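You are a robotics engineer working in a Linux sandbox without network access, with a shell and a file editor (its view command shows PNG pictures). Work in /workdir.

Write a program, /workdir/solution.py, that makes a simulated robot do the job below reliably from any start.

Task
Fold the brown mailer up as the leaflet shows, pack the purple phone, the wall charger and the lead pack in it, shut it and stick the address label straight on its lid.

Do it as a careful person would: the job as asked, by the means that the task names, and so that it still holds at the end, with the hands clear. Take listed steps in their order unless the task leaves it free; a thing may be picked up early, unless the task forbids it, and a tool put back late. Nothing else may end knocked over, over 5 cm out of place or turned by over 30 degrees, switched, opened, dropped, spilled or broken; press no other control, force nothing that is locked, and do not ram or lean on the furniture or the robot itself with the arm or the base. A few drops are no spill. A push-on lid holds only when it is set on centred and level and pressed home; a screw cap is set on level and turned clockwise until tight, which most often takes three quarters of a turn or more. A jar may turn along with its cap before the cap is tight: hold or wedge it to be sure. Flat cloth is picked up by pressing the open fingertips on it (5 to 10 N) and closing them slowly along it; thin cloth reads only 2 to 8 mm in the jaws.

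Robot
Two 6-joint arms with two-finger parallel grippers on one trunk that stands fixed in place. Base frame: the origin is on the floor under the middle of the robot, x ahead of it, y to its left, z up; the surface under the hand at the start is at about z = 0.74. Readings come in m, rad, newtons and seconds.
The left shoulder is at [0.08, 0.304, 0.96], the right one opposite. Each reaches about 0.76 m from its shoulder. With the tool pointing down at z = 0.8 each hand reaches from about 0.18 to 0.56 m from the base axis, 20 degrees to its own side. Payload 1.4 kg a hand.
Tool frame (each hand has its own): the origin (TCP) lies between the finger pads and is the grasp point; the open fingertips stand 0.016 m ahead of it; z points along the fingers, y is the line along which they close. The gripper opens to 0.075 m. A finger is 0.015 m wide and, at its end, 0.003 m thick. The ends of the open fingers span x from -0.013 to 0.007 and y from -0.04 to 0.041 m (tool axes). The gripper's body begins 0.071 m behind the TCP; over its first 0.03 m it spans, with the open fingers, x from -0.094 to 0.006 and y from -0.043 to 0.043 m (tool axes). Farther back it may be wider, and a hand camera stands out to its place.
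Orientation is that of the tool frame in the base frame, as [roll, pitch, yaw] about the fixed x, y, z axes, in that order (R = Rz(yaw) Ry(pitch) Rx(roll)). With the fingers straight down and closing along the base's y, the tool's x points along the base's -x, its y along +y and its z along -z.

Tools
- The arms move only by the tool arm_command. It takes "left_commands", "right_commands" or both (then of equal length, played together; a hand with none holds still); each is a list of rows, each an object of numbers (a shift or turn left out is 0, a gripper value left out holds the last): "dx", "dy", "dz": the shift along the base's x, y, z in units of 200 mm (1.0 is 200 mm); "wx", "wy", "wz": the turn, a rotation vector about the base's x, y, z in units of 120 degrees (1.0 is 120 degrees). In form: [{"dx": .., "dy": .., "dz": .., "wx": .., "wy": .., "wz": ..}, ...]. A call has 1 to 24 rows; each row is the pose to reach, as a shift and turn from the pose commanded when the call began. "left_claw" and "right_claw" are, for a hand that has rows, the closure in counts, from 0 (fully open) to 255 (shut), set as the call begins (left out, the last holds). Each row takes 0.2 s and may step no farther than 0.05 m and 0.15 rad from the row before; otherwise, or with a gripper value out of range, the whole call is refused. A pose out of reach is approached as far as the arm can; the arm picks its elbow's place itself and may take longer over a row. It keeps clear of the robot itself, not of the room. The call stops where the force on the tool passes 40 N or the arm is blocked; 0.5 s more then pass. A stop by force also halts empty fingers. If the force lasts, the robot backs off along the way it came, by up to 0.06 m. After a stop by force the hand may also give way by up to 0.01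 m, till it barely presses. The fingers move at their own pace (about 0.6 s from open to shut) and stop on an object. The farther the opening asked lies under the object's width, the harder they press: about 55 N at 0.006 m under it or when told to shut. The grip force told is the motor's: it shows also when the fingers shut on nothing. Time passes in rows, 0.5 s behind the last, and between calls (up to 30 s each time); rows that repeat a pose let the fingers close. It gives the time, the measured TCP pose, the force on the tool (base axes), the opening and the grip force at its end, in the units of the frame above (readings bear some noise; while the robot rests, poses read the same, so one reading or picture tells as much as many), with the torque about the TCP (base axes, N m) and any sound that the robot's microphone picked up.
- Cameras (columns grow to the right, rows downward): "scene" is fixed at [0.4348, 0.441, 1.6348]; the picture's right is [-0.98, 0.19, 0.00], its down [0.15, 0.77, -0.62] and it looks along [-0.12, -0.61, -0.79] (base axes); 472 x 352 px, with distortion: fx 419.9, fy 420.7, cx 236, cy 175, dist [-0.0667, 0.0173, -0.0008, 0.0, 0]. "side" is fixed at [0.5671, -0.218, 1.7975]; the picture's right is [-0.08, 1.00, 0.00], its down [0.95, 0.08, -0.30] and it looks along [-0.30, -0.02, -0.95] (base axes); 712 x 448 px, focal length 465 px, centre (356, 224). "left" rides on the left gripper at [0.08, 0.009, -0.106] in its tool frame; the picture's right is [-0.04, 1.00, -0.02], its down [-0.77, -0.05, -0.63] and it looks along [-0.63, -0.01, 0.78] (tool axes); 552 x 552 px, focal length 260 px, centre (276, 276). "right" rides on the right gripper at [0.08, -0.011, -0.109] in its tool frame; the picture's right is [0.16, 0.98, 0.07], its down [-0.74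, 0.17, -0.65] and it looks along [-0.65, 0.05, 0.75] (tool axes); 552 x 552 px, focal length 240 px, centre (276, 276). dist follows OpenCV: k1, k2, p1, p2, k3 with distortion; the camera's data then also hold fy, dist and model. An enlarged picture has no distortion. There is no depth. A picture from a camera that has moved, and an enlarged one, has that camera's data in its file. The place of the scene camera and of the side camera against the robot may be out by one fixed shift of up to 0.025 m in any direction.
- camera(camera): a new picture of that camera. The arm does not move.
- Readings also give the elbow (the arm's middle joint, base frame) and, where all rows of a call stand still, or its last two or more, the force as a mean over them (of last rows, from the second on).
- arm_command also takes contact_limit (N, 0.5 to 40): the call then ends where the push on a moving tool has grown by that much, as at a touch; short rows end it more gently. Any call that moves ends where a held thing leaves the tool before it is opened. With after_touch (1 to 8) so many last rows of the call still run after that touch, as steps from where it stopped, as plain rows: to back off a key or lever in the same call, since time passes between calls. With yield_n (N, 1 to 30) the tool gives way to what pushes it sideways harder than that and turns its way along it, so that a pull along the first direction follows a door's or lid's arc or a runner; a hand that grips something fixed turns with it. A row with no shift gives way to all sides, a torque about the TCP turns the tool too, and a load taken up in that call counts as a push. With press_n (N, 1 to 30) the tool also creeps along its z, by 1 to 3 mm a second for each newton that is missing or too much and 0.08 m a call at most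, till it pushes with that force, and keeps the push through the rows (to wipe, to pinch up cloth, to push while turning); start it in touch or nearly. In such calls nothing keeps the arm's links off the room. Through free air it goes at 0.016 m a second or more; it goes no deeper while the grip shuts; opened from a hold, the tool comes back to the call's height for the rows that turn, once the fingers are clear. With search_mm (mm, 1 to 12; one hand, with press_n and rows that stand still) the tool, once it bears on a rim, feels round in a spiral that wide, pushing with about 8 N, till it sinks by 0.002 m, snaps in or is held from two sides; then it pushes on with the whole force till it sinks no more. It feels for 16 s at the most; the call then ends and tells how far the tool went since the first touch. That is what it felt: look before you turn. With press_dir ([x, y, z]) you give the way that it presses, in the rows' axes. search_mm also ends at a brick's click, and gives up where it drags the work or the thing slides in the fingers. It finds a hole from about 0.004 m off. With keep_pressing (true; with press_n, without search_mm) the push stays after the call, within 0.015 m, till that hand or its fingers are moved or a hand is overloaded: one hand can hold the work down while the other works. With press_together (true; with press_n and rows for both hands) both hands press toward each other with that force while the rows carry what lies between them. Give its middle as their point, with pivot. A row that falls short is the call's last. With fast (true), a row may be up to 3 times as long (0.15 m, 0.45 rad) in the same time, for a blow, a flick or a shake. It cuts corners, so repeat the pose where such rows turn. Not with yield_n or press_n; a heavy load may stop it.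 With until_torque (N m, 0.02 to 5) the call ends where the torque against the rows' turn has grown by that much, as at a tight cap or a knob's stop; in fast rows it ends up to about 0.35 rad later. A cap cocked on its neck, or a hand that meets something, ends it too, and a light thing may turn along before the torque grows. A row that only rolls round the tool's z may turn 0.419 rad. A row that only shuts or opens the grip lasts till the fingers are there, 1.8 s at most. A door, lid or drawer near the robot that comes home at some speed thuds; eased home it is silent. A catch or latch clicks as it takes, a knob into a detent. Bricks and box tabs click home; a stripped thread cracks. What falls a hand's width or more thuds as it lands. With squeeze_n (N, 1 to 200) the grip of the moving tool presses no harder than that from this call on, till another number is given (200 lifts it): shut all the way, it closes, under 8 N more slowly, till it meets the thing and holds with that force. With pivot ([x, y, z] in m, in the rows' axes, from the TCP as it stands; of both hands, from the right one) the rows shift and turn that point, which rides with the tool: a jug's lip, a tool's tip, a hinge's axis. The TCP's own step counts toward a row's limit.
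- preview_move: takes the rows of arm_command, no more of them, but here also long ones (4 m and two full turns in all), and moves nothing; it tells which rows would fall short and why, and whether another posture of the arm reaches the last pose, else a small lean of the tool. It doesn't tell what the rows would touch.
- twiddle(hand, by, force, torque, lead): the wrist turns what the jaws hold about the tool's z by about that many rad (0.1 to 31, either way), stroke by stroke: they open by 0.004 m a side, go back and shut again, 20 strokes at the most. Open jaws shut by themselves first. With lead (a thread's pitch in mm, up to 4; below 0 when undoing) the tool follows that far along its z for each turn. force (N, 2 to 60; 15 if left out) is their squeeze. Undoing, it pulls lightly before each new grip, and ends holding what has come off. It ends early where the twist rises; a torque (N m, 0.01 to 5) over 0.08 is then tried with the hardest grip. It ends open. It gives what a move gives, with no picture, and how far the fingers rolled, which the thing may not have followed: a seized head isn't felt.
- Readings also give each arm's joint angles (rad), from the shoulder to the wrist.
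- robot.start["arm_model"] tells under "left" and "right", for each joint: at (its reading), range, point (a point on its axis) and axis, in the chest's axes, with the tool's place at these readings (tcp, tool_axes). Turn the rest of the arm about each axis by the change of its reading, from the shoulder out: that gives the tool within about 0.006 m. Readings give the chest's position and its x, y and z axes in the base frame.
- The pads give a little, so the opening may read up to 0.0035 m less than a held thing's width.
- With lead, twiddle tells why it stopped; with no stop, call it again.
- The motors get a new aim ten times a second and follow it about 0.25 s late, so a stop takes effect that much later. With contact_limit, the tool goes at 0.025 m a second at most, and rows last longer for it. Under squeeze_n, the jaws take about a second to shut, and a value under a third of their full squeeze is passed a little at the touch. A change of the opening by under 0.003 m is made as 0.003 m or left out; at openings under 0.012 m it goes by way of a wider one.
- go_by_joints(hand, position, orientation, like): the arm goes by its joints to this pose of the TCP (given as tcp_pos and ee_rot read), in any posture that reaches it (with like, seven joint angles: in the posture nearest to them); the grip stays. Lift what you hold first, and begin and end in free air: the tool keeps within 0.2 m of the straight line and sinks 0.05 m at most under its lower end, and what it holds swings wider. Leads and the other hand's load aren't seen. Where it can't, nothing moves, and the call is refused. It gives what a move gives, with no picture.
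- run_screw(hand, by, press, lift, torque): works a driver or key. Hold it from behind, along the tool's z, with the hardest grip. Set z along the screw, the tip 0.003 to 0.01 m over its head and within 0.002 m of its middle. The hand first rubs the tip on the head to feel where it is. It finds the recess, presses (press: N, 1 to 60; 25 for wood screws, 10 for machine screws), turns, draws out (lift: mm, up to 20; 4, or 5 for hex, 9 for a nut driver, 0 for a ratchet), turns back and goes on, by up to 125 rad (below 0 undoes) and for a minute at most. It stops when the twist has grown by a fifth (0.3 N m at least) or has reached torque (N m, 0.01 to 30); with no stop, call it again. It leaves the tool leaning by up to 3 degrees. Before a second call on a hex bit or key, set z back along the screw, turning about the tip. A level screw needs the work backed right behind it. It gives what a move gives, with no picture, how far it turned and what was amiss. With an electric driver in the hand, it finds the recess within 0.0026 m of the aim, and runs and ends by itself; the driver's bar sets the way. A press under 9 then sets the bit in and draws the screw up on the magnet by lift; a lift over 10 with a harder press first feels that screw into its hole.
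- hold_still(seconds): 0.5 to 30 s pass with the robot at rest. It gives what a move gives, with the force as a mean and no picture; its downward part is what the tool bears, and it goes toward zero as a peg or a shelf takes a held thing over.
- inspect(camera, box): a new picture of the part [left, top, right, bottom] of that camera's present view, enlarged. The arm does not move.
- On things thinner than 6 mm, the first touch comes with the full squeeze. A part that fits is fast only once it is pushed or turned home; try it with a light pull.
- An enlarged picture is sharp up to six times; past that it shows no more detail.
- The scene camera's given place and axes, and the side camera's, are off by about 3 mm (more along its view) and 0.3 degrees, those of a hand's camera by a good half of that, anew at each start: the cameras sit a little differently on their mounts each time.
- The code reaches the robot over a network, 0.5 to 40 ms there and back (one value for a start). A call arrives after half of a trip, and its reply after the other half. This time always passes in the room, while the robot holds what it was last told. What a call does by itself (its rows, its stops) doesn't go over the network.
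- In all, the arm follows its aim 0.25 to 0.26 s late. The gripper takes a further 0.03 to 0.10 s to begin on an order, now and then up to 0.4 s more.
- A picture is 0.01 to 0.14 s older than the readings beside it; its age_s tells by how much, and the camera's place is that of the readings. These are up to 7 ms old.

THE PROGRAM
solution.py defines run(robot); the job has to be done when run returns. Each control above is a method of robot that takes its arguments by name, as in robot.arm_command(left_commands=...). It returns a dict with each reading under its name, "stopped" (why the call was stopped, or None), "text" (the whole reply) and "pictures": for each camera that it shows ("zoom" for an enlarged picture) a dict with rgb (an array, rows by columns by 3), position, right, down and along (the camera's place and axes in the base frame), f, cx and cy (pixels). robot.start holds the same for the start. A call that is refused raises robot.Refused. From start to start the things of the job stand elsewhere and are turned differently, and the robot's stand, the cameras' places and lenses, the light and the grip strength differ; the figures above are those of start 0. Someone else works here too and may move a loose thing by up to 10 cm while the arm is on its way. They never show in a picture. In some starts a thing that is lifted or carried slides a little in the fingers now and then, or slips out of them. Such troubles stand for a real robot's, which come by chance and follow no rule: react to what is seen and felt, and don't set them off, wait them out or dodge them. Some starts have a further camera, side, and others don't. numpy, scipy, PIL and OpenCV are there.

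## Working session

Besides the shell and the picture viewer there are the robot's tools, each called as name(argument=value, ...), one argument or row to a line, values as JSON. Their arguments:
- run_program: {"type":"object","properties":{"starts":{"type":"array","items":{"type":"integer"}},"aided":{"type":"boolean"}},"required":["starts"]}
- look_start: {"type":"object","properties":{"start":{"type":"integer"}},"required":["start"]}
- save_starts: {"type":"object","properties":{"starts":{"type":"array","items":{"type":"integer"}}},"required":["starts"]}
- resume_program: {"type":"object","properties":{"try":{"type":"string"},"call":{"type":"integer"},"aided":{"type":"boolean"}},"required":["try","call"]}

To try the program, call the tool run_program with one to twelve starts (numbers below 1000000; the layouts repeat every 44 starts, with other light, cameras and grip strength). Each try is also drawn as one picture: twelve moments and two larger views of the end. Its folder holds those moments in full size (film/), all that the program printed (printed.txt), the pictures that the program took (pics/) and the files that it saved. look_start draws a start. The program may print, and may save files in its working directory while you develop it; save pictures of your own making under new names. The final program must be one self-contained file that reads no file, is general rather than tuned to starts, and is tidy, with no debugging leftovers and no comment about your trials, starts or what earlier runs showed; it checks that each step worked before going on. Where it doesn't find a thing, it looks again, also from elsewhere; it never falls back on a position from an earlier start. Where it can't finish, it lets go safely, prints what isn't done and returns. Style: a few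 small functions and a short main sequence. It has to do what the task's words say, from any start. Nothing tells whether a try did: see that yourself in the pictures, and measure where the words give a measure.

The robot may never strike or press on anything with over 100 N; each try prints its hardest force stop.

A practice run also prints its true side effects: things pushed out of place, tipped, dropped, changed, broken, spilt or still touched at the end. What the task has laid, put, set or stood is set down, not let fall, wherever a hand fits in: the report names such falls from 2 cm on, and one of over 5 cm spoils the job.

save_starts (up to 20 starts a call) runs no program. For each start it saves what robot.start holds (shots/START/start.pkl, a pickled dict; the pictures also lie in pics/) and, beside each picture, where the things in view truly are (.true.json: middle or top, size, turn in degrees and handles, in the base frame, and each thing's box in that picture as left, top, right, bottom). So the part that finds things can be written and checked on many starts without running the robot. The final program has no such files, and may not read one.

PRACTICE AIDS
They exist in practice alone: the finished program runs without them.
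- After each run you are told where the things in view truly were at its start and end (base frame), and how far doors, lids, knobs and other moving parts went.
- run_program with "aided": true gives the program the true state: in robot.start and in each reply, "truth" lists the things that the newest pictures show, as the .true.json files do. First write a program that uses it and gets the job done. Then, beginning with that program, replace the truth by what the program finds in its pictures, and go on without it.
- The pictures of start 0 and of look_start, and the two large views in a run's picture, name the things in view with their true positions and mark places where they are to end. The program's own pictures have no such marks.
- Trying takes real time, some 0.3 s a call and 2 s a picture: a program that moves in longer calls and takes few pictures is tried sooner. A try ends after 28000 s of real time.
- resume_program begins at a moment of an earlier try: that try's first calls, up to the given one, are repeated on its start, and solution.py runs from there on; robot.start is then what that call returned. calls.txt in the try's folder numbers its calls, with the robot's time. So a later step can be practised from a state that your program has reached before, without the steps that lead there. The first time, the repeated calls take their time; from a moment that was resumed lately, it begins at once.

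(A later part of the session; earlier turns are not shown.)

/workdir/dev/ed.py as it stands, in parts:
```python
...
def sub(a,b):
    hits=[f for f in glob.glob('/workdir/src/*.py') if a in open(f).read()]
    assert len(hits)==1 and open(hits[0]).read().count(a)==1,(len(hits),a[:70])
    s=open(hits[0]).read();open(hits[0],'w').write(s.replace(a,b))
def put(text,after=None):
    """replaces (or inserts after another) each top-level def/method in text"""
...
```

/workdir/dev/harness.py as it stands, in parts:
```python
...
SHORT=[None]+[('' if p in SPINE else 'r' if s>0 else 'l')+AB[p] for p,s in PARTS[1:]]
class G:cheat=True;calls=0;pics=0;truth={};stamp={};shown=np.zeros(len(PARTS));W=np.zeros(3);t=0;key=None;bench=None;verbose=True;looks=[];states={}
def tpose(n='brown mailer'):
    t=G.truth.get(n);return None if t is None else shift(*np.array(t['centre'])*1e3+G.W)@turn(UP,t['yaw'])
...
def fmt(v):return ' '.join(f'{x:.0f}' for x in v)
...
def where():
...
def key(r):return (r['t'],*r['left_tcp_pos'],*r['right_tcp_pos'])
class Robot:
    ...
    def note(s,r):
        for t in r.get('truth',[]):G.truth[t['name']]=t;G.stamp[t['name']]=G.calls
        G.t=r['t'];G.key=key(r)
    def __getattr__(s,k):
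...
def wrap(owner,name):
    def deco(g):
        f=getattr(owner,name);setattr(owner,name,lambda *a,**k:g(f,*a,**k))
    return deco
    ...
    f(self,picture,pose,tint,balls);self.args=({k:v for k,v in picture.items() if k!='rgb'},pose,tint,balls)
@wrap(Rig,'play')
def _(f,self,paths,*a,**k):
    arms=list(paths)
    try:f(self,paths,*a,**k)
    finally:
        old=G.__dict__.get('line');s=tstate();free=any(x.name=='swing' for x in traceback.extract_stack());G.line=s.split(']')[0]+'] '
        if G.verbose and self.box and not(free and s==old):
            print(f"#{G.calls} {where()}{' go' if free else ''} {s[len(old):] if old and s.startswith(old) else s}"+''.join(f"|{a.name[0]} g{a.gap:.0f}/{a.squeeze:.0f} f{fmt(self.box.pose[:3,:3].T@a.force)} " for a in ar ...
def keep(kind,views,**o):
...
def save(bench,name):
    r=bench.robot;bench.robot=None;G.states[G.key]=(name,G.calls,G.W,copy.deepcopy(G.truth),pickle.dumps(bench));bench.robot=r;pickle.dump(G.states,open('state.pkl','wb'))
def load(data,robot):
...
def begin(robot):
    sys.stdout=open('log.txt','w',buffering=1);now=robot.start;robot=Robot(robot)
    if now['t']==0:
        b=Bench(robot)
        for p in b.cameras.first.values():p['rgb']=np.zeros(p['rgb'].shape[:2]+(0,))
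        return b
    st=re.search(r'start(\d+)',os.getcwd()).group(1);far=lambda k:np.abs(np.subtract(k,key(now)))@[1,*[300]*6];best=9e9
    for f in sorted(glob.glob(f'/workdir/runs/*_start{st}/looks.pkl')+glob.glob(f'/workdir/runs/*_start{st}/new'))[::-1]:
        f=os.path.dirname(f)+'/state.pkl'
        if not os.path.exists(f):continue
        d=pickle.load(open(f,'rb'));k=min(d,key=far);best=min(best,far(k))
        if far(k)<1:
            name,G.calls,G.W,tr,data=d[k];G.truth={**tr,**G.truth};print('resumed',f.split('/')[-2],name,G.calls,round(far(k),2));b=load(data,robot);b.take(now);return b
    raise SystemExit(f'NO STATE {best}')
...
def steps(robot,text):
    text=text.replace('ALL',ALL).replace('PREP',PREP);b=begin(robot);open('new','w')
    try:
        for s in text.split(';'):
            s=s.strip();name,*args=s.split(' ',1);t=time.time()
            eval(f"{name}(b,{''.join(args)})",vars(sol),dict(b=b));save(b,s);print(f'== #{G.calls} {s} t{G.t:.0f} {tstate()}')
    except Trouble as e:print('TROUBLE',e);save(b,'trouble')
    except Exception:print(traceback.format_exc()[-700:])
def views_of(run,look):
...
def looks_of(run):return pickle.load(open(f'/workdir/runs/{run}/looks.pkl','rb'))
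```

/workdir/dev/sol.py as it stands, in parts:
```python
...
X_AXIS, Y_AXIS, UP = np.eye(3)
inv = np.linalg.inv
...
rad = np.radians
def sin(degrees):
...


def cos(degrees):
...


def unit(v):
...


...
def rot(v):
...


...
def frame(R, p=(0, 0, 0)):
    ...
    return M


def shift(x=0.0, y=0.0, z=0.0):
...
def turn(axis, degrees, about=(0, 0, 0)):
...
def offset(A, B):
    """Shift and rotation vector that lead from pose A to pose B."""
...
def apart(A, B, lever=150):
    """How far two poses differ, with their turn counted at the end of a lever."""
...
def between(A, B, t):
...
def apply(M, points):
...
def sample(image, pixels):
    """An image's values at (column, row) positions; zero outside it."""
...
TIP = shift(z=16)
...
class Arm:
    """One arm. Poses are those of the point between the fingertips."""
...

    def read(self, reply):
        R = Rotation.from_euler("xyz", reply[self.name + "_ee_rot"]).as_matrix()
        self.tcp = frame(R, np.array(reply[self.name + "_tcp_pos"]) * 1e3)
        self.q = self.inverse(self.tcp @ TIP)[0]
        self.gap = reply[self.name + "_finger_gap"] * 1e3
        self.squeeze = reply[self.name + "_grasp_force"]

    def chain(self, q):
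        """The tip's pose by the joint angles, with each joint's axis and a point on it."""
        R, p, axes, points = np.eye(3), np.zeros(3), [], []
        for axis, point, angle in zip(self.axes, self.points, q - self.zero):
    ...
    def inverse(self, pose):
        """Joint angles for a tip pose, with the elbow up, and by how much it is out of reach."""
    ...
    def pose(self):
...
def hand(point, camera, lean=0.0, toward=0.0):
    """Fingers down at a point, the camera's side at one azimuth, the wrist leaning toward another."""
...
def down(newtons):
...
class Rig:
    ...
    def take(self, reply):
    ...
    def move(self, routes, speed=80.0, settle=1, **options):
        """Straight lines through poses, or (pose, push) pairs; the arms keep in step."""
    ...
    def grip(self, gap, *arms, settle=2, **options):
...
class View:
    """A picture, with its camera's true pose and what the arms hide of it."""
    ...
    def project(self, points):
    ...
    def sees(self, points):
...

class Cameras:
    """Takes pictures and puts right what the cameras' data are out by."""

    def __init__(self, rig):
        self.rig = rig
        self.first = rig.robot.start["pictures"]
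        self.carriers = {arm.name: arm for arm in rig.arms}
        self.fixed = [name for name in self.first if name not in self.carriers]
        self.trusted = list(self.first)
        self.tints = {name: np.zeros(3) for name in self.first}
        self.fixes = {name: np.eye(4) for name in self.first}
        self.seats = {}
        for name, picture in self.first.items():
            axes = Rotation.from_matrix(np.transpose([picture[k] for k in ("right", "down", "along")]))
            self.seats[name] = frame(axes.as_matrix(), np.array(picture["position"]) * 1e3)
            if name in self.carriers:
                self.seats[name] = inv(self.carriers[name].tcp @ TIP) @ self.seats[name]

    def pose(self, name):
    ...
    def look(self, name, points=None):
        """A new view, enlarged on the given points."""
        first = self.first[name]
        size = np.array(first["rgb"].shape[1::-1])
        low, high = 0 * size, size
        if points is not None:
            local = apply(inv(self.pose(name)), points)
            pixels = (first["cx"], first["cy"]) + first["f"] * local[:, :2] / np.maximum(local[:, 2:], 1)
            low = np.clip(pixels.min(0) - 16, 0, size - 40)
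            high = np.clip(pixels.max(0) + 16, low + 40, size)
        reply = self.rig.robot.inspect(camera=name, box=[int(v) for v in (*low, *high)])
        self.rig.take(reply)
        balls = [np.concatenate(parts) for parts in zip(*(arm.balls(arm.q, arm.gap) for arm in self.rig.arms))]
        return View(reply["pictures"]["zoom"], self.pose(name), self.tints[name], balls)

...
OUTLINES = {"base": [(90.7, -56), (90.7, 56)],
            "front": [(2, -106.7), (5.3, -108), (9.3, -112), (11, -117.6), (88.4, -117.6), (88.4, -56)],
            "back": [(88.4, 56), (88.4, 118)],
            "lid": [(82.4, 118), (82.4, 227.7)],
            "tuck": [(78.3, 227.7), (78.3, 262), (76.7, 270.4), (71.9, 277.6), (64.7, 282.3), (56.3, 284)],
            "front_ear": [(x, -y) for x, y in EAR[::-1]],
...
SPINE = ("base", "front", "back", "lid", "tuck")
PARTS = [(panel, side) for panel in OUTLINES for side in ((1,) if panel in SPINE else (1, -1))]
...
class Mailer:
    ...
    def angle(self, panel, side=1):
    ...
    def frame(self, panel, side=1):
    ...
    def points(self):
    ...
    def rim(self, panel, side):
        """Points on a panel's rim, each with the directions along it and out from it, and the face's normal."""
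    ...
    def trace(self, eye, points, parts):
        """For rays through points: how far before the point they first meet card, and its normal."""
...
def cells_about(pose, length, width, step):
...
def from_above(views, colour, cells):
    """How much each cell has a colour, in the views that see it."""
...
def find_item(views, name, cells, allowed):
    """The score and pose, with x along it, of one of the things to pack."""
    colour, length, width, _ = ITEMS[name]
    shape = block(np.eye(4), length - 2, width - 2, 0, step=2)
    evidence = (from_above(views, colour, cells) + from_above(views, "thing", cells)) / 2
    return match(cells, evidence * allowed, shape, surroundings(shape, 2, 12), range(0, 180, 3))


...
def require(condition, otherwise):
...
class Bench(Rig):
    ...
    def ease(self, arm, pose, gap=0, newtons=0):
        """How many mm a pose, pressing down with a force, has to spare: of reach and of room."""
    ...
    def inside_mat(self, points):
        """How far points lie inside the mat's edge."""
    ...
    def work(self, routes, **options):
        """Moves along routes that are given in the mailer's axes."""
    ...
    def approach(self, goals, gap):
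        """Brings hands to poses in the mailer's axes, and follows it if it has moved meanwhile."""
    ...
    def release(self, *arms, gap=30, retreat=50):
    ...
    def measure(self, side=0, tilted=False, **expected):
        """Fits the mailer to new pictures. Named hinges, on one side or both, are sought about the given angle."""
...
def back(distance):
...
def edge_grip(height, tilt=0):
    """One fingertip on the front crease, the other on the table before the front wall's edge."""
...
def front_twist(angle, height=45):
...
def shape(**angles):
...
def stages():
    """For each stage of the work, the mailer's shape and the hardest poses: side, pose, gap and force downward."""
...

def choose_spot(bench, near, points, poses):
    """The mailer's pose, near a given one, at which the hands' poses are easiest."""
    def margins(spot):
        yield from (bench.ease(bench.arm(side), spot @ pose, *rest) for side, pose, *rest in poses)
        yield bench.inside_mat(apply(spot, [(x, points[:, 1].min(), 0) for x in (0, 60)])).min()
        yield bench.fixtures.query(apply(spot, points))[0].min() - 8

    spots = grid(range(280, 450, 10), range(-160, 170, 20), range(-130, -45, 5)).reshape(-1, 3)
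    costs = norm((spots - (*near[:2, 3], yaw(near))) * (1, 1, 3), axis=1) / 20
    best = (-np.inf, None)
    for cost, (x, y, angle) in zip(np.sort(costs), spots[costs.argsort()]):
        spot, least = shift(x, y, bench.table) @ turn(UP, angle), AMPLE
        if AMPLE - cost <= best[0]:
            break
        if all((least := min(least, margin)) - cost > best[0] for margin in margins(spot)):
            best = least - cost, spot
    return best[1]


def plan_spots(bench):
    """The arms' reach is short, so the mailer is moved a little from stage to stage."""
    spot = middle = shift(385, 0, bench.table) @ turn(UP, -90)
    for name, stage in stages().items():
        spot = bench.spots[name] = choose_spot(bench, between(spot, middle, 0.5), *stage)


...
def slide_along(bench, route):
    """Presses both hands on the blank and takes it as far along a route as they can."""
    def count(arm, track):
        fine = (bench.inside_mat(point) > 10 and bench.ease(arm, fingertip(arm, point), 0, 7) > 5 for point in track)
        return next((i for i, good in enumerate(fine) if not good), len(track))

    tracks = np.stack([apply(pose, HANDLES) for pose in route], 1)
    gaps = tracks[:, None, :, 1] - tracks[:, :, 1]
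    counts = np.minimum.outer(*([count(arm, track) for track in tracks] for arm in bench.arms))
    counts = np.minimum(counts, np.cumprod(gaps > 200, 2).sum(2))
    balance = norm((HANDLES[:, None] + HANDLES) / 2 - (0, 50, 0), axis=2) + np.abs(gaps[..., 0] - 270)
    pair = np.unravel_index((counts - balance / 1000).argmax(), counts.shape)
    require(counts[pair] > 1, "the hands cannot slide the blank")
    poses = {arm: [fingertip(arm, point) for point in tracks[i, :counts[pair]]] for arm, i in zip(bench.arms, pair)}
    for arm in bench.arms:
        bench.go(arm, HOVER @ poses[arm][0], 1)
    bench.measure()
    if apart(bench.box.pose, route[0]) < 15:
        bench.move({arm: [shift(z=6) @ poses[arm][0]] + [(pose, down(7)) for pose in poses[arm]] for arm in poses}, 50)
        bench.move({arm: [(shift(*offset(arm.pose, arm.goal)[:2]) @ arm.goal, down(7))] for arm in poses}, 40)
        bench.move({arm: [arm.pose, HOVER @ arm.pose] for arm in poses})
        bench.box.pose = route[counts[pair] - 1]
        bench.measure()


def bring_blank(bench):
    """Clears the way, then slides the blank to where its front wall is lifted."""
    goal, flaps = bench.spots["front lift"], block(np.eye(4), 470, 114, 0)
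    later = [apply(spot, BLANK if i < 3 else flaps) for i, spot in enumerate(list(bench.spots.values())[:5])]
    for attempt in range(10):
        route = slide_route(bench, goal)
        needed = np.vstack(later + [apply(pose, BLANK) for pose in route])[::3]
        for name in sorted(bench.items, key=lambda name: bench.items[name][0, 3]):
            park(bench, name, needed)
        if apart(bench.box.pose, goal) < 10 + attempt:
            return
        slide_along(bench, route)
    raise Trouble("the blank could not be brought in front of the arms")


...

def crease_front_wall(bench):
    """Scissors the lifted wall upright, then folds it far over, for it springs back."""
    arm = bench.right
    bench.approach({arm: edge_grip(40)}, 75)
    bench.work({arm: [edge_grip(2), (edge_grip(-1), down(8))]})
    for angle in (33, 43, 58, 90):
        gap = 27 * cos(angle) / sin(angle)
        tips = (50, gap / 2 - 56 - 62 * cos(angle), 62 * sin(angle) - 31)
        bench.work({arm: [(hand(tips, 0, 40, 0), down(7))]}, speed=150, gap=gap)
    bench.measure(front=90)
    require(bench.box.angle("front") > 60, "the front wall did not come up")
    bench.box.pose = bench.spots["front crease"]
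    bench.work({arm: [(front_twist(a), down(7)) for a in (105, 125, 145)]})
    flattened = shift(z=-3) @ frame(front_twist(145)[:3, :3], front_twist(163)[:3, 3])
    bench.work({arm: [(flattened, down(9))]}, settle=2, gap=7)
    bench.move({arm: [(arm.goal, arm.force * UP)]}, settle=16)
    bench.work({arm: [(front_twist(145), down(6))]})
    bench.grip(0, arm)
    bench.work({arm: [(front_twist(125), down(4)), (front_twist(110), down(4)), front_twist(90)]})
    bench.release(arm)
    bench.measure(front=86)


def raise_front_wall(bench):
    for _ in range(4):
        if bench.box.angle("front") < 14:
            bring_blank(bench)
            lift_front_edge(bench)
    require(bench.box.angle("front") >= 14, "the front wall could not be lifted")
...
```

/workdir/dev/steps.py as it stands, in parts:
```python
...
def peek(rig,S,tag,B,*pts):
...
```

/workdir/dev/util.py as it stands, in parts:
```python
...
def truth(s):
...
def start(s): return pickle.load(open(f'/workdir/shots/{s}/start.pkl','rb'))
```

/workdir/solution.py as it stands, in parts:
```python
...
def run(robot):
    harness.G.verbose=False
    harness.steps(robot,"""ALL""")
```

```bash
cd /workdir && ls runs/074_start1/pics; cat runs/074_start1/pics/*zoom*[^e].json | tr -d ' \n' | cut -c1-500; echo; tr -d ' \n' < runs/074_start1/pics/000_scene.json | cut -c1-400; ./py <<'E'
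from ed import *
put('''
    def read(self, reply):
        R = Rotation.from_euler("xyz", reply[self.name + "_ee_rot"]).as_matrix()
        self.locate(frame(R, np.array(reply[self.name + "_tcp_pos"]) * 1e3))
        self.gap = reply[self.name + "_finger_gap"] * 1e3
        self.squeeze = reply[self.name + "_grasp_force"]

    def locate(self, tcp):
        self.tcp, self.q = tcp, self.inverse(tcp @ TIP)[0]
''')
sub('''        reply = self.rig.robot.inspect(camera=name, box=[int(v) for v in (*low, *high)])
        self.rig.take(reply)
''','''        picture = self.rig.robot.inspect(camera=name, box=[int(v) for v in (*low, *high)])["pictures"]["zoom"]
        if name in self.carriers:
            self.carriers[name].locate(told_pose(picture) @ inv(TIP @ self.seats[name]))
''')
sub('View(reply["pictures"]["zoom"], ','View(picture, ')
sub('''        self.seats = {}
        for name, picture in self.first.items():
            axes = Rotation.from_matrix(np.transpose([picture[k] for k in ("right", "down", "along")]))
            self.seats[name] = frame(axes.as_matrix(), np.array(picture["position"]) * 1e3)
            if name in self.carriers:
                self.seats[name] = inv(self.carriers[name].tcp @ TIP) @ self.seats[name]
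''','''        self.seats = {name: told_pose(picture) for name, picture in self.first.items()}
        for name, arm in self.carriers.items():
            self.seats[name] = inv(arm.tcp @ TIP) @ self.seats[name]
''')
sub('''class Cameras:''','''def told_pose(picture):
    axes = Rotation.from_matrix(np.transpose([picture[key] for key in ("right", "down", "along")]))
    return frame(axes.as_matrix(), np.array(picture["position"]) * 1e3)


class Cameras:''')
s=open('dev/harness.py').read()
s=s.replace("        G.t=r['t'];G.key=key(r)","        if 't' in r:G.t=r['t'];G.key=key(r);G.moved=G.calls").replace("G.states[G.key]=(name,G.calls,","G.states[G.key]=(name,G.moved,").replace("print(f'== #{G.calls} {s}","print(f'== #{G.moved} {s}").replace("print('TROUBLE',e)","print('TROUBLE',G.moved,e)")
s=s.replace("name,G.calls,G.W,tr,data=d[k];","name,G.calls,G.W,tr,data=d[k];G.moved=G.calls;")
open('dev/harness.py','w').write(s)
E
./do ALL q
cat > dev/fake.py <<'E'
# fake robot for smoke tests of harness + perception plumbing: start pictures only, arms follow commands exactly
import sys,os;sys.path[:0]=['/workdir/dev','/workdir']
from sol import *
import util
class Fake:
    Refused=RuntimeError
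    def __init__(s,st):
        s.start=util.start(st);s.start['truth']=list(util.truth(st).values());s.now=dict(s.start,stopped=None,text='');s.now.pop('pictures');s.A={n:Arm(s.start,n) for n in('left','right')};s.seat={n:inv(a.tcp)@told_pose(s.start['pictures'][n]) for n,a in s.A.items()}
    def arm_command(s,**o):
        for n,a in s.A.items():
            if n+'_commands' in o:
                r=o[n+'_commands'][-1];M=a.tcp=frame(rot(np.array([r[k] for k in('wx','wy','wz')])*rad(120))@a.tcp[:3,:3],a.tcp[:3,3]+200*np.array([r[k] for k in('dx','dy','dz')]))
                s.now[n+'_tcp_pos']=M[:3,3]/1e3;s.now[n+'_ee_rot']=Rotation.from_matrix(M[:3,:3]).as_euler('xyz')
        s.now['t']+=1;return dict(s.now)
    def inspect(s,camera,box):
        p=dict(s.start['pictures'][camera]);T=util.truth(1)['brown mailer'];B=shift(*np.array(T['centre'])*1e3)@turn(UP,T['yaw'])
        if camera in s.A:
            M=s.A[camera].tcp@s.seat[camera];p.update(position=M[:3,3]/1e3,right=M[:3,0],down=M[:3,1],along=M[:3,2]);im=np.full_like(p['rgb'],(50,100,70))
            for n,sd in PARTS:
                o=np.array(OUTLINES[n]);o=np.vstack([o,o[::-1]*(-1,1)]) if n in SPINE else o*(sd,1);X=apply(inv(M)@B,np.insert(o,2,0,1))
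                cv2.fillPoly(im,[np.int32(((p['cx']-.5,p['cy']-.5)+p['f']*X[:,:2]/np.maximum(X[:,2:],5))*16)],(180,150,115),cv2.LINE_AA,4)
            p['rgb']=im
        return dict(pictures={'zoom':p},text='',truth=s.start['truth'])
if __name__=='__main__':
    os.makedirs('/tmp/f_start1',exist_ok=True);os.chdir('/tmp/f_start1');import solution;solution.run(Fake(1))
E
timeout 200 ./py dev/fake.py; head -20 /tmp/f_start1/log.txt | cut -c1-200
```

```text
000_left.json
000_left.png
000_right.json
000_right.png
000_scene.json
000_scene.png
000_side.json
000_side.png
004_zoom.json
004_zoom.png

{"position":[0.3528,-0.7043,1.3641],"right":[0.9965,-0.0835,0.0],"down":[-0.0481,-0.5735,-0.8178],"along":[0.0683,0.8149,-0.5755],"f":391.2,"cx":243.1,"cy":180.7,"fy":392.0,"dist":[-0.1111,0.0179,0.0029,0.0001,0],"model":"radial","age_s":0.044}
  ! 
  ! 
 <lambda>
    f=getattr(owner,name);setattr(owner,name,lambda *a,**k:g(f,*a,**k))
                                                           ~^^^^^^^^^^
  File "/workdir/dev/harness.py", line 46, in _
    f(self,picture,pose,tint,balls);self.args=({k:v for k,v in picture.items() if k!='rgb'},pose,tint,balls)
    ~^^^^^^^^^^^^^^^^^^^^^^^^^^^^^^
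  File "/workdir/dev/sol.py", line 399, in __init__
    self.rgb = cv2.GaussianBlur(np.float32(picture["rgb"]), (0, 0), 0.7) + 8
               ~~~~~~~~~~~~~~~~^^^^^^^^^^^^^^^^^^^^^^^^^^^^^^^^^^^^^^^^^
cv2.error: OpenCV(4.12.0) /io/opencv/modules/core/src/matrix.cpp:1097: error: (-215:Assertion failed) dims <= 2 && step[0] > 0 in function 'locateROI'

cat: 'runs/074_start1/pics/*zoom*[^e].json': No such file or directory
```

```bash
cd /workdir && tr -d ' \n' < runs/074_start1/pics/004_zoom.json | cut -c1-300; echo; sed -i "s/p=dict(s.start\['pictures'\]\[camera\])/p=dict(util.start(1)['pictures'][camera])/; s/stopped=None,text=''/stopped=None,text='t:'/" dev/fake.py; timeout 200 ./py dev/fake.py; head -20 /tmp/f_start1/log.txt | cut -c1-200
```

```text
{"position":[0.3528,-0.7043,1.3641],"right":[0.9965,-0.0835,0.0],"down":[-0.0481,-0.5735,-0.8178],"along":[0.0683,0.8149,-0.5755],"f":367.8,"cx":243.7,"cy":166.5,"age_s":0.089}

cal 18 1.1 1.9 W [-0.4  0.   1.6]
== #44 calibrate_on_blank t22 [315 36 -91] 
#56 LABEL3 0.91 e-1 2 0
#61 LABEL5 0.72 e-1 2 0
#66 LABEL7 0.68 e-1 2 0
TROUBLE 63 the mat and the label were not found
```

run_program(
  starts=[1,4],
  aided=true,
)

```text
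start 1: the program ran to its end; ended at 333 s after 244 calls; force stops 0; side effects: none; picture: runs/075_start1/film.png
truly, at the start (base frame, m): brown mailer middle [0.315, 0.036, 0.747], turned -91.0 degrees; purple phone middle [0.376, 0.336, 0.754], turned 58.0 degrees; brown mailer inside top [0.319, 0.036, 0.748], turned -91.0 degrees; wall charger middle [0.566, 0.234, 0.754], turned -128.0 degrees; lead pack middle [0.496, 0.357, 0.754], turned 136.0 degrees; address label middle [0.469, -0.295, 0.821], turned -100.0 degrees; brown mailer right front ear middle [0.228, -0.076, 0.747], turned to -0.0 degrees (shut 90.0, open 0.0); brown mailer front wall middle [0.229, 0.037, 0.747], turned to 0.0 degrees (shut 90.0, open 0.0); brown mailer right outer wall middle [0.314, -0.086, 0.747], turned to -0.0 degrees (shut 90.0, open 0.0); brown mailer right wall top middle [0.313, -0.12, 0.747], turned to 0.0 degrees (shut 90.0, open 0.0); brown mailer left inner wall middle [0.317, 0.224, 0.747], turned to 0.0 degrees (shut 90.0, open 0.0); brown mailer left wall top middle [0.317, 0.191, 0.747], turned to 0.0 degrees (shut 90.0, open 0.0); brown mailer right inner wall middle [0.313, -0.152, 0.747], turned to 0.0 degrees (shut 90.0, open 0.0); brown mailer left outer wall middle [0.317, 0.158, 0.747], turned to -0.0 degrees (shut 90.0, open 0.0); brown mailer right back ear middle [0.399, -0.078, 0.747], turned to 0.0 degrees (shut 90.0, open 0.0); brown mailer back wall middle [0.402, 0.035, 0.747], turned to -0.0 degrees (shut 90.0, open 0.0)
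truly, at the end (base frame, m): brown mailer middle [0.404, -0.014, 0.747], turned -102.0 degrees; purple phone middle [0.376, 0.336, 0.754], turned 58.0 degrees; brown mailer inside top [0.408, -0.015, 0.748], turned -102.0 degrees; wall charger middle [0.566, 0.234, 0.754], turned -128.0 degrees; lead pack middle [0.496, 0.357, 0.754], turned 136.0 degrees; address label middle [0.469, -0.295, 0.821], turned -100.0 degrees; brown mailer right outer wall middle [0.378, -0.133, 0.747], turned to 0.3 degrees (shut 90.0, open 0.0); brown mailer left inner wall middle [0.428, 0.094, 0.815], turned to 66.7 degrees (shut 90.0, open 0.0); brown mailer right wall top middle [0.371, -0.166, 0.747], turned to 1.0 degrees (shut 90.0, open 0.0); brown mailer right back ear middle [0.449, -0.14, 0.773], turned to -5.8 degrees (shut 90.0, open 0.0); brown mailer left wall top middle [0.433, 0.117, 0.794], turned to 28.6 degrees (shut 90.0, open 0.0); brown mailer right front ear middle [0.321, -0.112, 0.776], turned to -1.5 degrees (shut 90.0, open 0.0); brown mailer right inner wall middle [0.364, -0.198, 0.749], turned to 1.1 degrees (shut 90.0, open 0.0); brown mailer left front ear middle [0.389, 0.078, 0.779], turned to 93.3 degrees (shut 90.0, open 0.0); brown mailer left outer wall middle [0.428, 0.096, 0.77], turned to 46.2 degrees (shut 90.0, open 0.0); brown mailer left back ear middle [0.47, 0.068, 0.784], turned to 75.2 degrees (shut 90.0, open 0.0)
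truly, parts that move: brown mailer right front ear turns from 90 (shut) to 0 (open) degrees: -0 at the start, -14.9 to -0 on the way, -1.5 at the end; brown mailer front wall turns from 90 (shut) to 0 (open) degrees: 0 at the start, 0 to 148.2 on the way, 91.1 at the end; brown mailer right outer wall turns from 90 (shut) to 0 (open) degrees: -0 at the start, -0 to 1.9 on the way, 0.3 at the end; brown mailer right wall top turns from 90 (shut) to 0 (open) degrees: 0 at the start, 0 to 1.8 on the way, 1 at the end; brown mailer left inner wall turns from 90 (shut) to 0 (open) degrees: 0 at the start, 0 to 115 on the way, 66.7 at the end; brown mailer left wall top turns from 90 (shut) to 0 (open) degrees: 0 at the start, 0 to 53.1 on the way, 28.6 at the end; brown mailer right inner wall turns from 90 (shut) to 0 (open) degrees: 0 at the start, 0 to 1.6 on the way, 1.1 at the end; brown mailer left outer wall turns from 90 (shut) to 0 (open) degrees: -0 at the start, -1.2 to 92.1 on the way, 46.2 at the end

start 4: the program ran to its end; ended at 231 s after 188 calls; force stops 1, the hardest at 40 N; side effects: none; picture: runs/075_start4/film.png
truly, at the start (base frame, m): brown mailer middle [0.408, -0.012, 0.743], turned -110.0 degrees; purple phone middle [0.622, 0.203, 0.75], turned -127.0 degrees; brown mailer inside top [0.412, -0.013, 0.744], turned -110.0 degrees; wall charger middle [0.33, 0.228, 0.75], turned -94.0 degrees; lead pack middle [0.555, 0.292, 0.75], turned -172.0 degrees; address label middle [0.488, -0.35, 0.817], turned -110.0 degrees; blue phone plug middle [0.396, -0.473, 0.746], turned -95.0 degrees; blue usb plug middle [0.391, -0.528, 0.747], turned -95.0 degrees; blue lead middle [0.286, -0.491, 0.744]; black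 banana plug middle [0.388, -0.586, 0.748], turned -95.0 degrees; black lead middle [0.275, -0.604, 0.744]; black banana plug middle [0.383, -0.642, 0.748], turned -95.0 degrees; label feeder middle [0.526, -0.364, 0.78], turned -110.0 degrees; red banana plug middle [0.378, -0.701, 0.748], turned -95.0 degrees; brown mailer right inner wall middle [0.344, -0.189, 0.743], turned to 0.0 degrees (shut 90.0, open 0.0); brown mailer right wall top middle [0.355, -0.158, 0.743], turned to 0.0 degrees (shut 90.0, open 0.0)
truly, at the end (base frame, m): brown mailer middle [0.394, 0.006, 0.743], turned -95.0 degrees; purple phone middle [0.622, 0.203, 0.75], turned -127.0 degrees; brown mailer inside top [0.398, 0.005, 0.744], turned -95.0 degrees; wall charger middle [0.318, 0.28, 0.75], turned 25.0 degrees; lead pack middle [0.555, 0.292, 0.75], turned -172.0 degrees; address label middle [0.488, -0.35, 0.817], turned -110.0 degrees; brown mailer right front ear middle [0.3, -0.099, 0.753], turned to 0.0 degrees (shut 90.0, open 0.0); brown mailer front wall middle [0.309, 0.013, 0.753], turned to 19.2 degrees (shut 90.0, open 0.0); brown mailer right outer wall middle [0.382, -0.116, 0.743], turned to 0.2 degrees (shut 90.0, open 0.0); brown mailer right wall top middle [0.379, -0.149, 0.743], turned to 0.1 degrees (shut 90.0, open 0.0); brown mailer right inner wall middle [0.376, -0.182, 0.743], turned to -0.0 degrees (shut 90.0, open 0.0); brown mailer left front ear middle [0.321, 0.126, 0.753], turned to 0.1 degrees (shut 90.0, open 0.0); brown mailer right back ear middle [0.468, -0.115, 0.743], turned to 0.0 degrees (shut 90.0, open 0.0); brown mailer back wall middle [0.48, -0.002, 0.743], turned to -0.0 degrees (shut 90.0, open 0.0); brown mailer left outer wall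 middle [0.405, 0.127, 0.743], turned to -0.0 degrees (shut 90.0, open 0.0); brown mailer left wall top middle [0.408, 0.16, 0.743], turned to 0.1 degrees (shut 90.0, open 0.0)
truly, parts that move: brown mailer right inner wall turns from 90 (shut) to 0 (open) degrees: 0 at the start, 0 to 0 on the way, -0 at the end; brown mailer right wall top turns from 90 (shut) to 0 (open) degrees: 0 at the start, 0 to 0.1 on the way, 0.1 at the end; brown mailer left front ear turns from 90 (shut) to 0 (open) degrees: -0 at the start, -0 to 0.1 on the way, 0.1 at the end; brown mailer left inner wall turns from 90 (shut) to 0 (open) degrees: 0 at the start, 0 to 0 on the way, -0 at the end; brown mailer right outer wall turns from 90 (shut) to 0 (open) degrees: -0 at the start, -0 to 0.2 on the way, 0.2 at the end; brown mailer right front ear turns from 90 (shut) to 0 (open) degrees: -0 at the start, -0 to -0 on the way, 0 at the end; brown mailer right back ear turns from 90 (shut) to 0 (open) degrees: 0 at the start, 0 to 0 on the way, 0 at the end; brown mailer left wall top turns from 90 (shut) to 0 (open) degrees: 0 at the start, 0 to 0.1 on the way, 0.1 at the end
```

```bash
cd /workdir && ./last
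```

```text
## /workdir/runs/075_start1
cal 18 1.0 1.5 W [-2.5  7.2  3.1]
== #44 calibrate_on_blank t95 [313 43 -91] 
#58 LABEL3 1.84 e6 -7 0
== #54 map_room t105 [313 43 -91] 
#62 ITEM5 phone 0.46 e-6 -2 2
#62 ITEM6 lead  0.58 e4 7 89
#62 ITEM7 charg 0.73 e-16 -5 2
== #54 find_items t105 [313 43 -91] 
== #54 plan_spots t105 [313 43 -91] 
#68 bring_bla/slide_alon16 LOOK8 [313 43 -91] : e0 -0 2  q0.88
#75 bring_bla/slide_alon22 LOOK9 [360 2 -87] : e0 1 2  q0.96
== #71 bring_blank t124 [360 2 -87] 
#81 raise_fro/lift_front4 LOOK10 [360 2 -87] : e1 2 2  q0.87
#102 raise_fro/lift_front22 LOOK11 [365 0 -86] : e1 2 2  q0.85
#107 raise_fro/crease_fro3 LOOK12 [365 0 -86] : e1 2 2  q0.85
  ! stopped in row 2 (right hand): the held thing left the tool; the commanded pose is now the measured one
  ! stopped in row 2 (right hand): the held thing left the tool; the commanded pose is now the measured one
#118 raise_fro/crease_fro9 LOOK13 [381 8 -86] : e1 2 1  q0.79
#131 raise_fro/crease_fro20 LOOK14 [346 3 -96] : e1 2 1  q0.87
== #127 raise_front_wall t188 [346 3 -96] 
#137 raise_bac/hold7 LOOK15 [346 3 -96] : e1 2 1 ri-4 q0.84
#145 raise_bac/hold14 LOOK16 [354 -3 -97] : e1 2 2  q0.76
#159 /raise_back17 LOOK17 [344 -3 -98] : e1 1 1 B+5 L+6 lt+5 q0.61
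#169 /raise_back23 LOOK18 [383 -14 -73] : e0 2 1  q0.83
== #165 raise_back_wall t230 [383 -14 -73] 
#174 fold_left/hold7 LOOK19 [383 -14 -73] : e1 2 1  q0.79
#182 fold_left/hold14 LOOK20 [380 -1 -91] : e0 2 1 li-4 q0.67
#191 fold_left/fold_ear11 LOOK21 [380 -2 -91] : e1 2 1 lo+6 li-8 q0.80
#200 fold_left/fold_ear11 LOOK22 [380 -2 -91] : e1 2 1 lfe+16 lo+5 lt-6 q0.79
#211 fold_left/raise_side13 LOOK23 [372 -3 -92] : e0 2 1 lbe-9 lo+83 lt-12 li-56 q0.77
#221 fold_left/hold_back_8 LOOK24 [384 19 -105] : e-0 2 1  q0.81
#238 fold_left/roll_in9 LOOK25 [405 -5 -104] : e1 3 2 lbe+14 lt+56 li+25 q0.60
TROUBLE 244 the left side wall did not click in
## /workdir/runs/075_start4
cal 18 1.0 2.0 W [-0.7  0.2  3. ]
== #44 calibrate_on_blank t90 [407 -12 -110] 
#58 LABEL3 1.78 e1 2 -2
== #54 map_room t100 [407 -12 -110] 
#62 ITEM5 phone 0.43 e0 -0 1
#62 ITEM6 lead  0.47 e3 -16 85
#62 ITEM7 charg 0.82 e-9 2 -2
== #54 find_items t100 [407 -12 -110] 
== #54 plan_spots t100 [407 -12 -110] 
#68 ITEM8 charg 0.83 e-9 0 1
#81 bring_bla/slide_alon16 LOOK9 [407 -12 -110] : e0 0 0  q0.89
#89 bring_bla/slide_alon22 LOOK10 [374 -1 -95] : e0 -0 0  q0.95
#95 bring_bla/slide_alon16 LOOK11 [374 -1 -95] : e1 -0 0  q0.95
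#102 bring_bla/slide_alon22 LOOK12 [374 -1 -94] : e-0 -0 -0  q0.95
#108 bring_bla/slide_alon16 LOOK13 [374 -1 -94] : e0 -0 -0  q0.96
#115 bring_bla/slide_alon22 LOOK14 [374 -1 -94] : e-0 -0 -0  q0.95
== #111 bring_blank t160 [374 -1 -94] 
#121 bring_bla/slide_alon16 LOOK15 [374 -1 -94] : e0 -1 -0  q0.94
#128 bring_bla/slide_alon22 LOOK16 [374 -1 -94] : e-0 -0 -0  q0.95
#134 bring_bla/slide_alon16 LOOK17 [374 -1 -94] : e0 -0 -0  q0.95
#141 bring_bla/slide_alon22 LOOK18 [374 -1 -94] : e0 -0 -0  q0.96
#147 bring_bla/slide_alon16 LOOK19 [374 -1 -94] : e0 -0 -0  q0.96
#154 bring_bla/slide_alon22 LOOK20 [374 -1 -94] : e-0 -1 -0  q0.95
#160 raise_fro/lift_front4 LOOK21 [374 -1 -94] : e-0 0 -0  q0.86
#181 raise_fro/lift_front22 LOOK22 [377 -1 -95] : e0 0 0  q0.85
#186 raise_fro/crease_fro3 LOOK23 [377 -1 -95] : e1 0 0  q0.84
  ! stops so far: 1, the hardest at 40 N
  ! stopped in row 2 (right hand): the force on the tool passed its limit at 40 N (the readings are from after the
TROUBLE 188 stopped in row 2 (right hand): the force on the tool passed its limit at 40 N (the readings are from after the stop); the commanded pose is now the measured one
```

```bash
cd /workdir && cat > last <<'E'
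#!/bin/bash
# usage: ./last            summary of the newest run(s);  ./last START FROM TO [runno]  all lines of calls FROM..TO
n=$(ls -d /workdir/runs/* | tail -1 | sed 's/_start.*//'); [ -n "$4" ] && n=/workdir/runs/$4
if [ -z "$1" ]; then for d in ${n}_*; do echo "## ${d##*/}: $(grep '^==' $d/log.txt | awk '{printf "%s%s ",substr($3,1,10),$2}' | sed 's/calibrate_.*plan_spots/prep/')"; grep -vE '^(#|==|cal|resumed)|left the tool|stops so far|heard: click' $d/log.txt | cut -c1-150; grep CHEAT $d/log.txt|cut -c1-150; done
else awk -v a=$2 -v b=$3 '/^#/{c=substr($1,2)+0} c>=a&&c<=b' ${n}_start$1*/log.txt | sed -E 's,^(#[0-9]+) [a-z_]*/,\1 ,; s/ +/ /g; s/; the commanded pose.*//' | cut -c1-170; fi
E
cat > dev/see.py <<'E'
# ./py dev/see.py RUN look,look [cams] [width]: the looks' pictures with the true (green) model drawn on
from harness import *
def overlay(v,box,im,col,k):
    for p in PARTS:
        P=box.rim(*p)[:,0];ok=box.trace(v.eye,P,PARTS)[0]<3
        for x in v.project(P[ok]):cv2.circle(im,tuple(np.int32((x+.5)*k*16)),12,col,-1,cv2.LINE_AA,4)
def see(run,looks,cams=None,w=330,boxes=None,cols=5):
    run=glob.glob(f'/workdir/runs/{run}*')[0].split('/')[-1];L=looks_of(run);ims=[]
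    for i in looks:
        for j,v in enumerate(views_of(run,L[i])):
            if cams and str(j) not in cams:continue
            im=np.uint8(np.clip((v.rgb-8)/255,0,1)**.8*255)[:,:,::-1];k=w/max(im.shape[:2]);im=cv2.resize(im,None,fx=k,fy=k,interpolation=cv2.INTER_AREA)
            if boxes:overlay(v,boxes[i],im,(0,0,255),k)
            ims.append(np.pad(im,((0,w-im.shape[0]),(0,w-im.shape[1]),(0,0))))
    cols=min(cols,len(ims));ims+=[0*ims[0]]*(-len(ims)%cols);cv2.imwrite('/tmp/m.png',np.vstack([np.hstack(ims[i:i+cols]) for i in range(0,len(ims),cols)]))
if __name__=='__main__':a=sys.argv+[None]*3;see(a[1],eval(a[2]+','),a[3],int(a[4] or 330),cols=int(a[5] or 4))
E
sed -i 's/harness.G.verbose=.*/harness.G.cheat=$([ -z "$2" ] \&\& echo False || echo True)/' do; ./py dev/see.py 075_start1 23,24,25 0123 300; ./py -c "
import util;T=util.truth(1);print([T[n]['size'] for n in('lead pack','wall charger','purple phone')])"
```

```text
[[0.07, 0.048, 0.016], [0.074, 0.034, 0.016], [0.048, 0.112, 0.015]]
```

View /tmp/m.png

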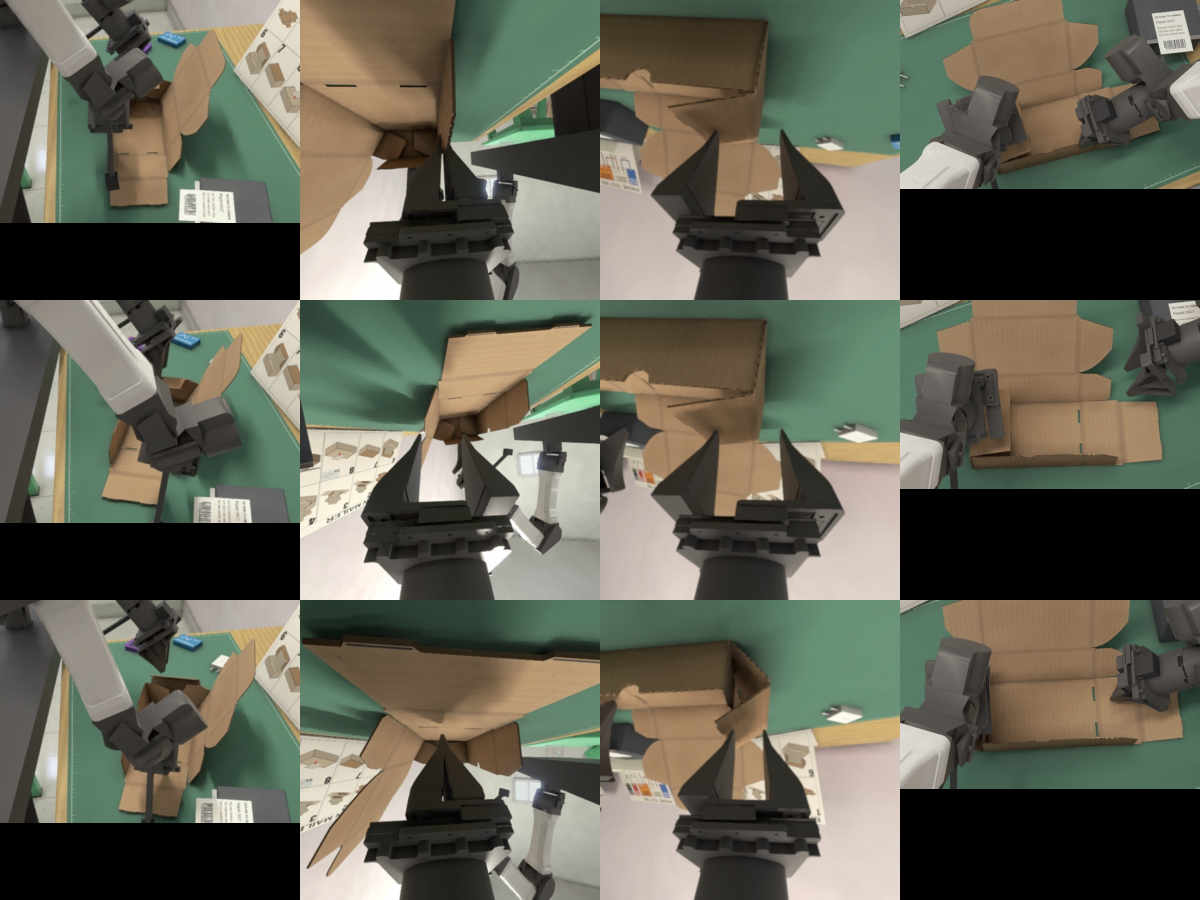

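```bash
cd /workdir && ./py <<'E'
from harness import *
rows=[]
for run,i in(('075_start1',6),('075_start4',6),('075_start1',5)):
    l=looks_of(run)[i];V=views_of(run,l);c=cells_about(l['pose'],150,150,1.25);o=[]
    for v in V:o.append(np.uint8(np.clip(sample(v.rgb,v.project(c))*(.4+.6*v.sees(c))[...,None],0,255))[:,:,::-1])
    for k in(l['name'],'thing'):o.append(np.uint8(from_above(V,k,c)*255)[...,None].repeat(3,2))
    rows.append(np.hstack(o))
cv2.imwrite('/tmp/m.png',np.vstack(rows))
E
```

```text
(no output)
```

View /tmp/m.png

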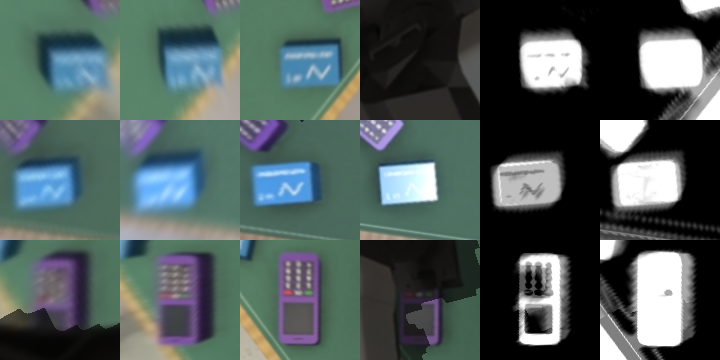

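```bash
cd /workdir && ./py <<'E'
from ed import *
sub('''    evidence = (from_above(views, colour, cells) + from_above(views, "thing", cells)) / 2
''','''    evidence = np.mean([np.minimum(from_above(views, kind, cells - 6 * UP), from_above(views, kind, cells + 6 * UP))
                        for kind in (colour, "thing")], 0)
''')
put('''
def crease_front_wall(bench):
    """Scissors the lifted wall upright, then folds it far over, for it springs back."""
    arm = bench.right
    bench.approach({arm: edge_grip(40)}, 75)
    start = bench.box.angle("front")
    depth = min(52 * sin(start), 27)

    def scissor(angle, slack=0):
        gap = depth * cos(angle) / sin(angle)
        return hand((50, (gap - slack) / 2 - 56 - 62 * cos(angle), 62 * sin(angle) - depth), 0, 40, 0), gap + slack

    bench.work({arm: [shift(z=5) @ scissor(start, 24)[0], (scissor(start, 24)[0], down(2))]}, gap=scissor(start, 24)[1])
    for pose, gap in (scissor(start, 12), *map(scissor, np.geomspace(start, 90, 6))):
        bench.work({arm: [(pose, down(5))]}, speed=150, settle=0, gap=gap)
    bench.measure(front=90)
    require(bench.box.angle("front") > 60, "the front wall did not come up")
    bench.box.pose = bench.spots["front crease"]
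    bench.work({arm: [(front_twist(a), down(7)) for a in (105, 125, 145)]})
    flattened = shift(z=-3) @ frame(front_twist(145)[:3, :3], front_twist(163)[:3, 3])
    bench.work({arm: [(flattened, down(9))]}, settle=2, gap=7)
    bench.move({arm: [(arm.goal, arm.force * UP)]}, settle=16)
    bench.work({arm: [(front_twist(145), down(6))]})
    bench.grip(0, arm)
    bench.work({arm: [(front_twist(125), down(4)), (front_twist(110), down(4)), front_twist(90)]})
    bench.release(arm)
    bench.measure(front=86)
''')
sub('''        if apart(bench.box.pose, goal) < 10 + attempt:
''','''        here, there = (min(margins(bench, pose, *stages()["front lift"])) for pose in (bench.box.pose, goal))
        if apart(bench.box.pose, goal) < 45 and here > min(there, 8) - 2 * attempt:
''')
put('''
def margins(bench, spot, points, poses):
    """What each of the hands' poses has to spare with the mailer at a spot, and what the mailer itself has."""
    yield from (bench.ease(bench.arm(side), spot @ pose, *rest) for side, pose, *rest in poses)
    yield bench.inside_mat(apply(spot, [(x, points[:, 1].min(), 0) for x in (0, 60)])).min()
    yield bench.fixtures.query(apply(spot, points))[0].min() - 8
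''','stages')
sub('''    def margins(spot):
        yield from (bench.ease(bench.arm(side), spot @ pose, *rest) for side, pose, *rest in poses)
        yield bench.inside_mat(apply(spot, [(x, points[:, 1].min(), 0) for x in (0, 60)])).min()
        yield bench.fixtures.query(apply(spot, points))[0].min() - 8

''','')
sub("for margin in margins(spot))","for margin in margins(bench, spot, *stage))")
sub("def choose_spot(bench, near, points, poses):","def choose_spot(bench, near, stage):")
sub("between(spot, middle, 0.5), *stage)","between(spot, middle, 0.5), stage)")
sub('''        bench.move({arm: [shift(z=6) @ poses[arm][0]] + [(pose, down(7)) for pose in poses[arm]] for arm in poses}, 50)
''','''        bench.move({arm: [shift(z=6) @ poses[arm][0], (poses[arm][0], down(7))] for arm in poses}, 50)
        bench.move({arm: [(b, down(7) + 2 * unit(offset(a, b)[:3])) for a, b in zip(stops, stops[1:])]
                    for arm, stops in poses.items()}, 50)
''')
s=open('dev/harness.py').read()
s=s.replace("f{fmt(self.box.pose[:3,:3].T@a.force)} \"","f{fmt(self.box.pose[:3,:3].T@a.force)} p{fmt(apply(inv(self.box.pose if tpose() is None else tpose()),a.pose[:3,3]))}\"")
s=s.replace("@wrap(Rig,'play')","""def peek(b):
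    # dev only: an extra picture to refresh the truth
    if G.peek and b.box and any(p in where() for p in G.peek):b.cameras.look(b.cameras.fixed[-1],b.box.points())
@wrap(Rig,'play')""").replace("        old=G.__dict__.get('line');","        peek(self);old=G.__dict__.get('line');").replace("class G:","class G:peek=();")
open('dev/harness.py','w').write(s)
E
sed -i 's/^    harness.steps/    harness.G.peek="$3".split()\n    harness.steps/' do; ./do ALL cheat "hold_back roll_in"; ./py dev/dry2.py ALL 4 1; ./py <<'E'
from harness import *
for run in('075_start1','075_start4'):
  for l in looks_of(run):
    if l['kind']=='item':
        G.truth,G.W=l['truth'],l['W'];os.chdir('/tmp');V=views_of(run,l);sol.find_item(V,l['name'],cells_about(l['pose'],200,200,3),1)
E
```

```text
4 LsLLLL ITEMl raise_side6 0 
1 sLLL  
#0 ITEM0 phone 0.55 e-5 -4 2
#0 ITEM1 lead  0.72 e-8 -1 2
#0 ITEM2 charg 0.74 e-12 -4 2
#0 ITEM3 phone 0.54 e-2 -2 1
#0 ITEM4 lead  0.68 e0 1 -2
#0 ITEM5 charg 0.84 e-8 -0 -2
#0 ITEM6 charg 0.77 e-8 1 1
```

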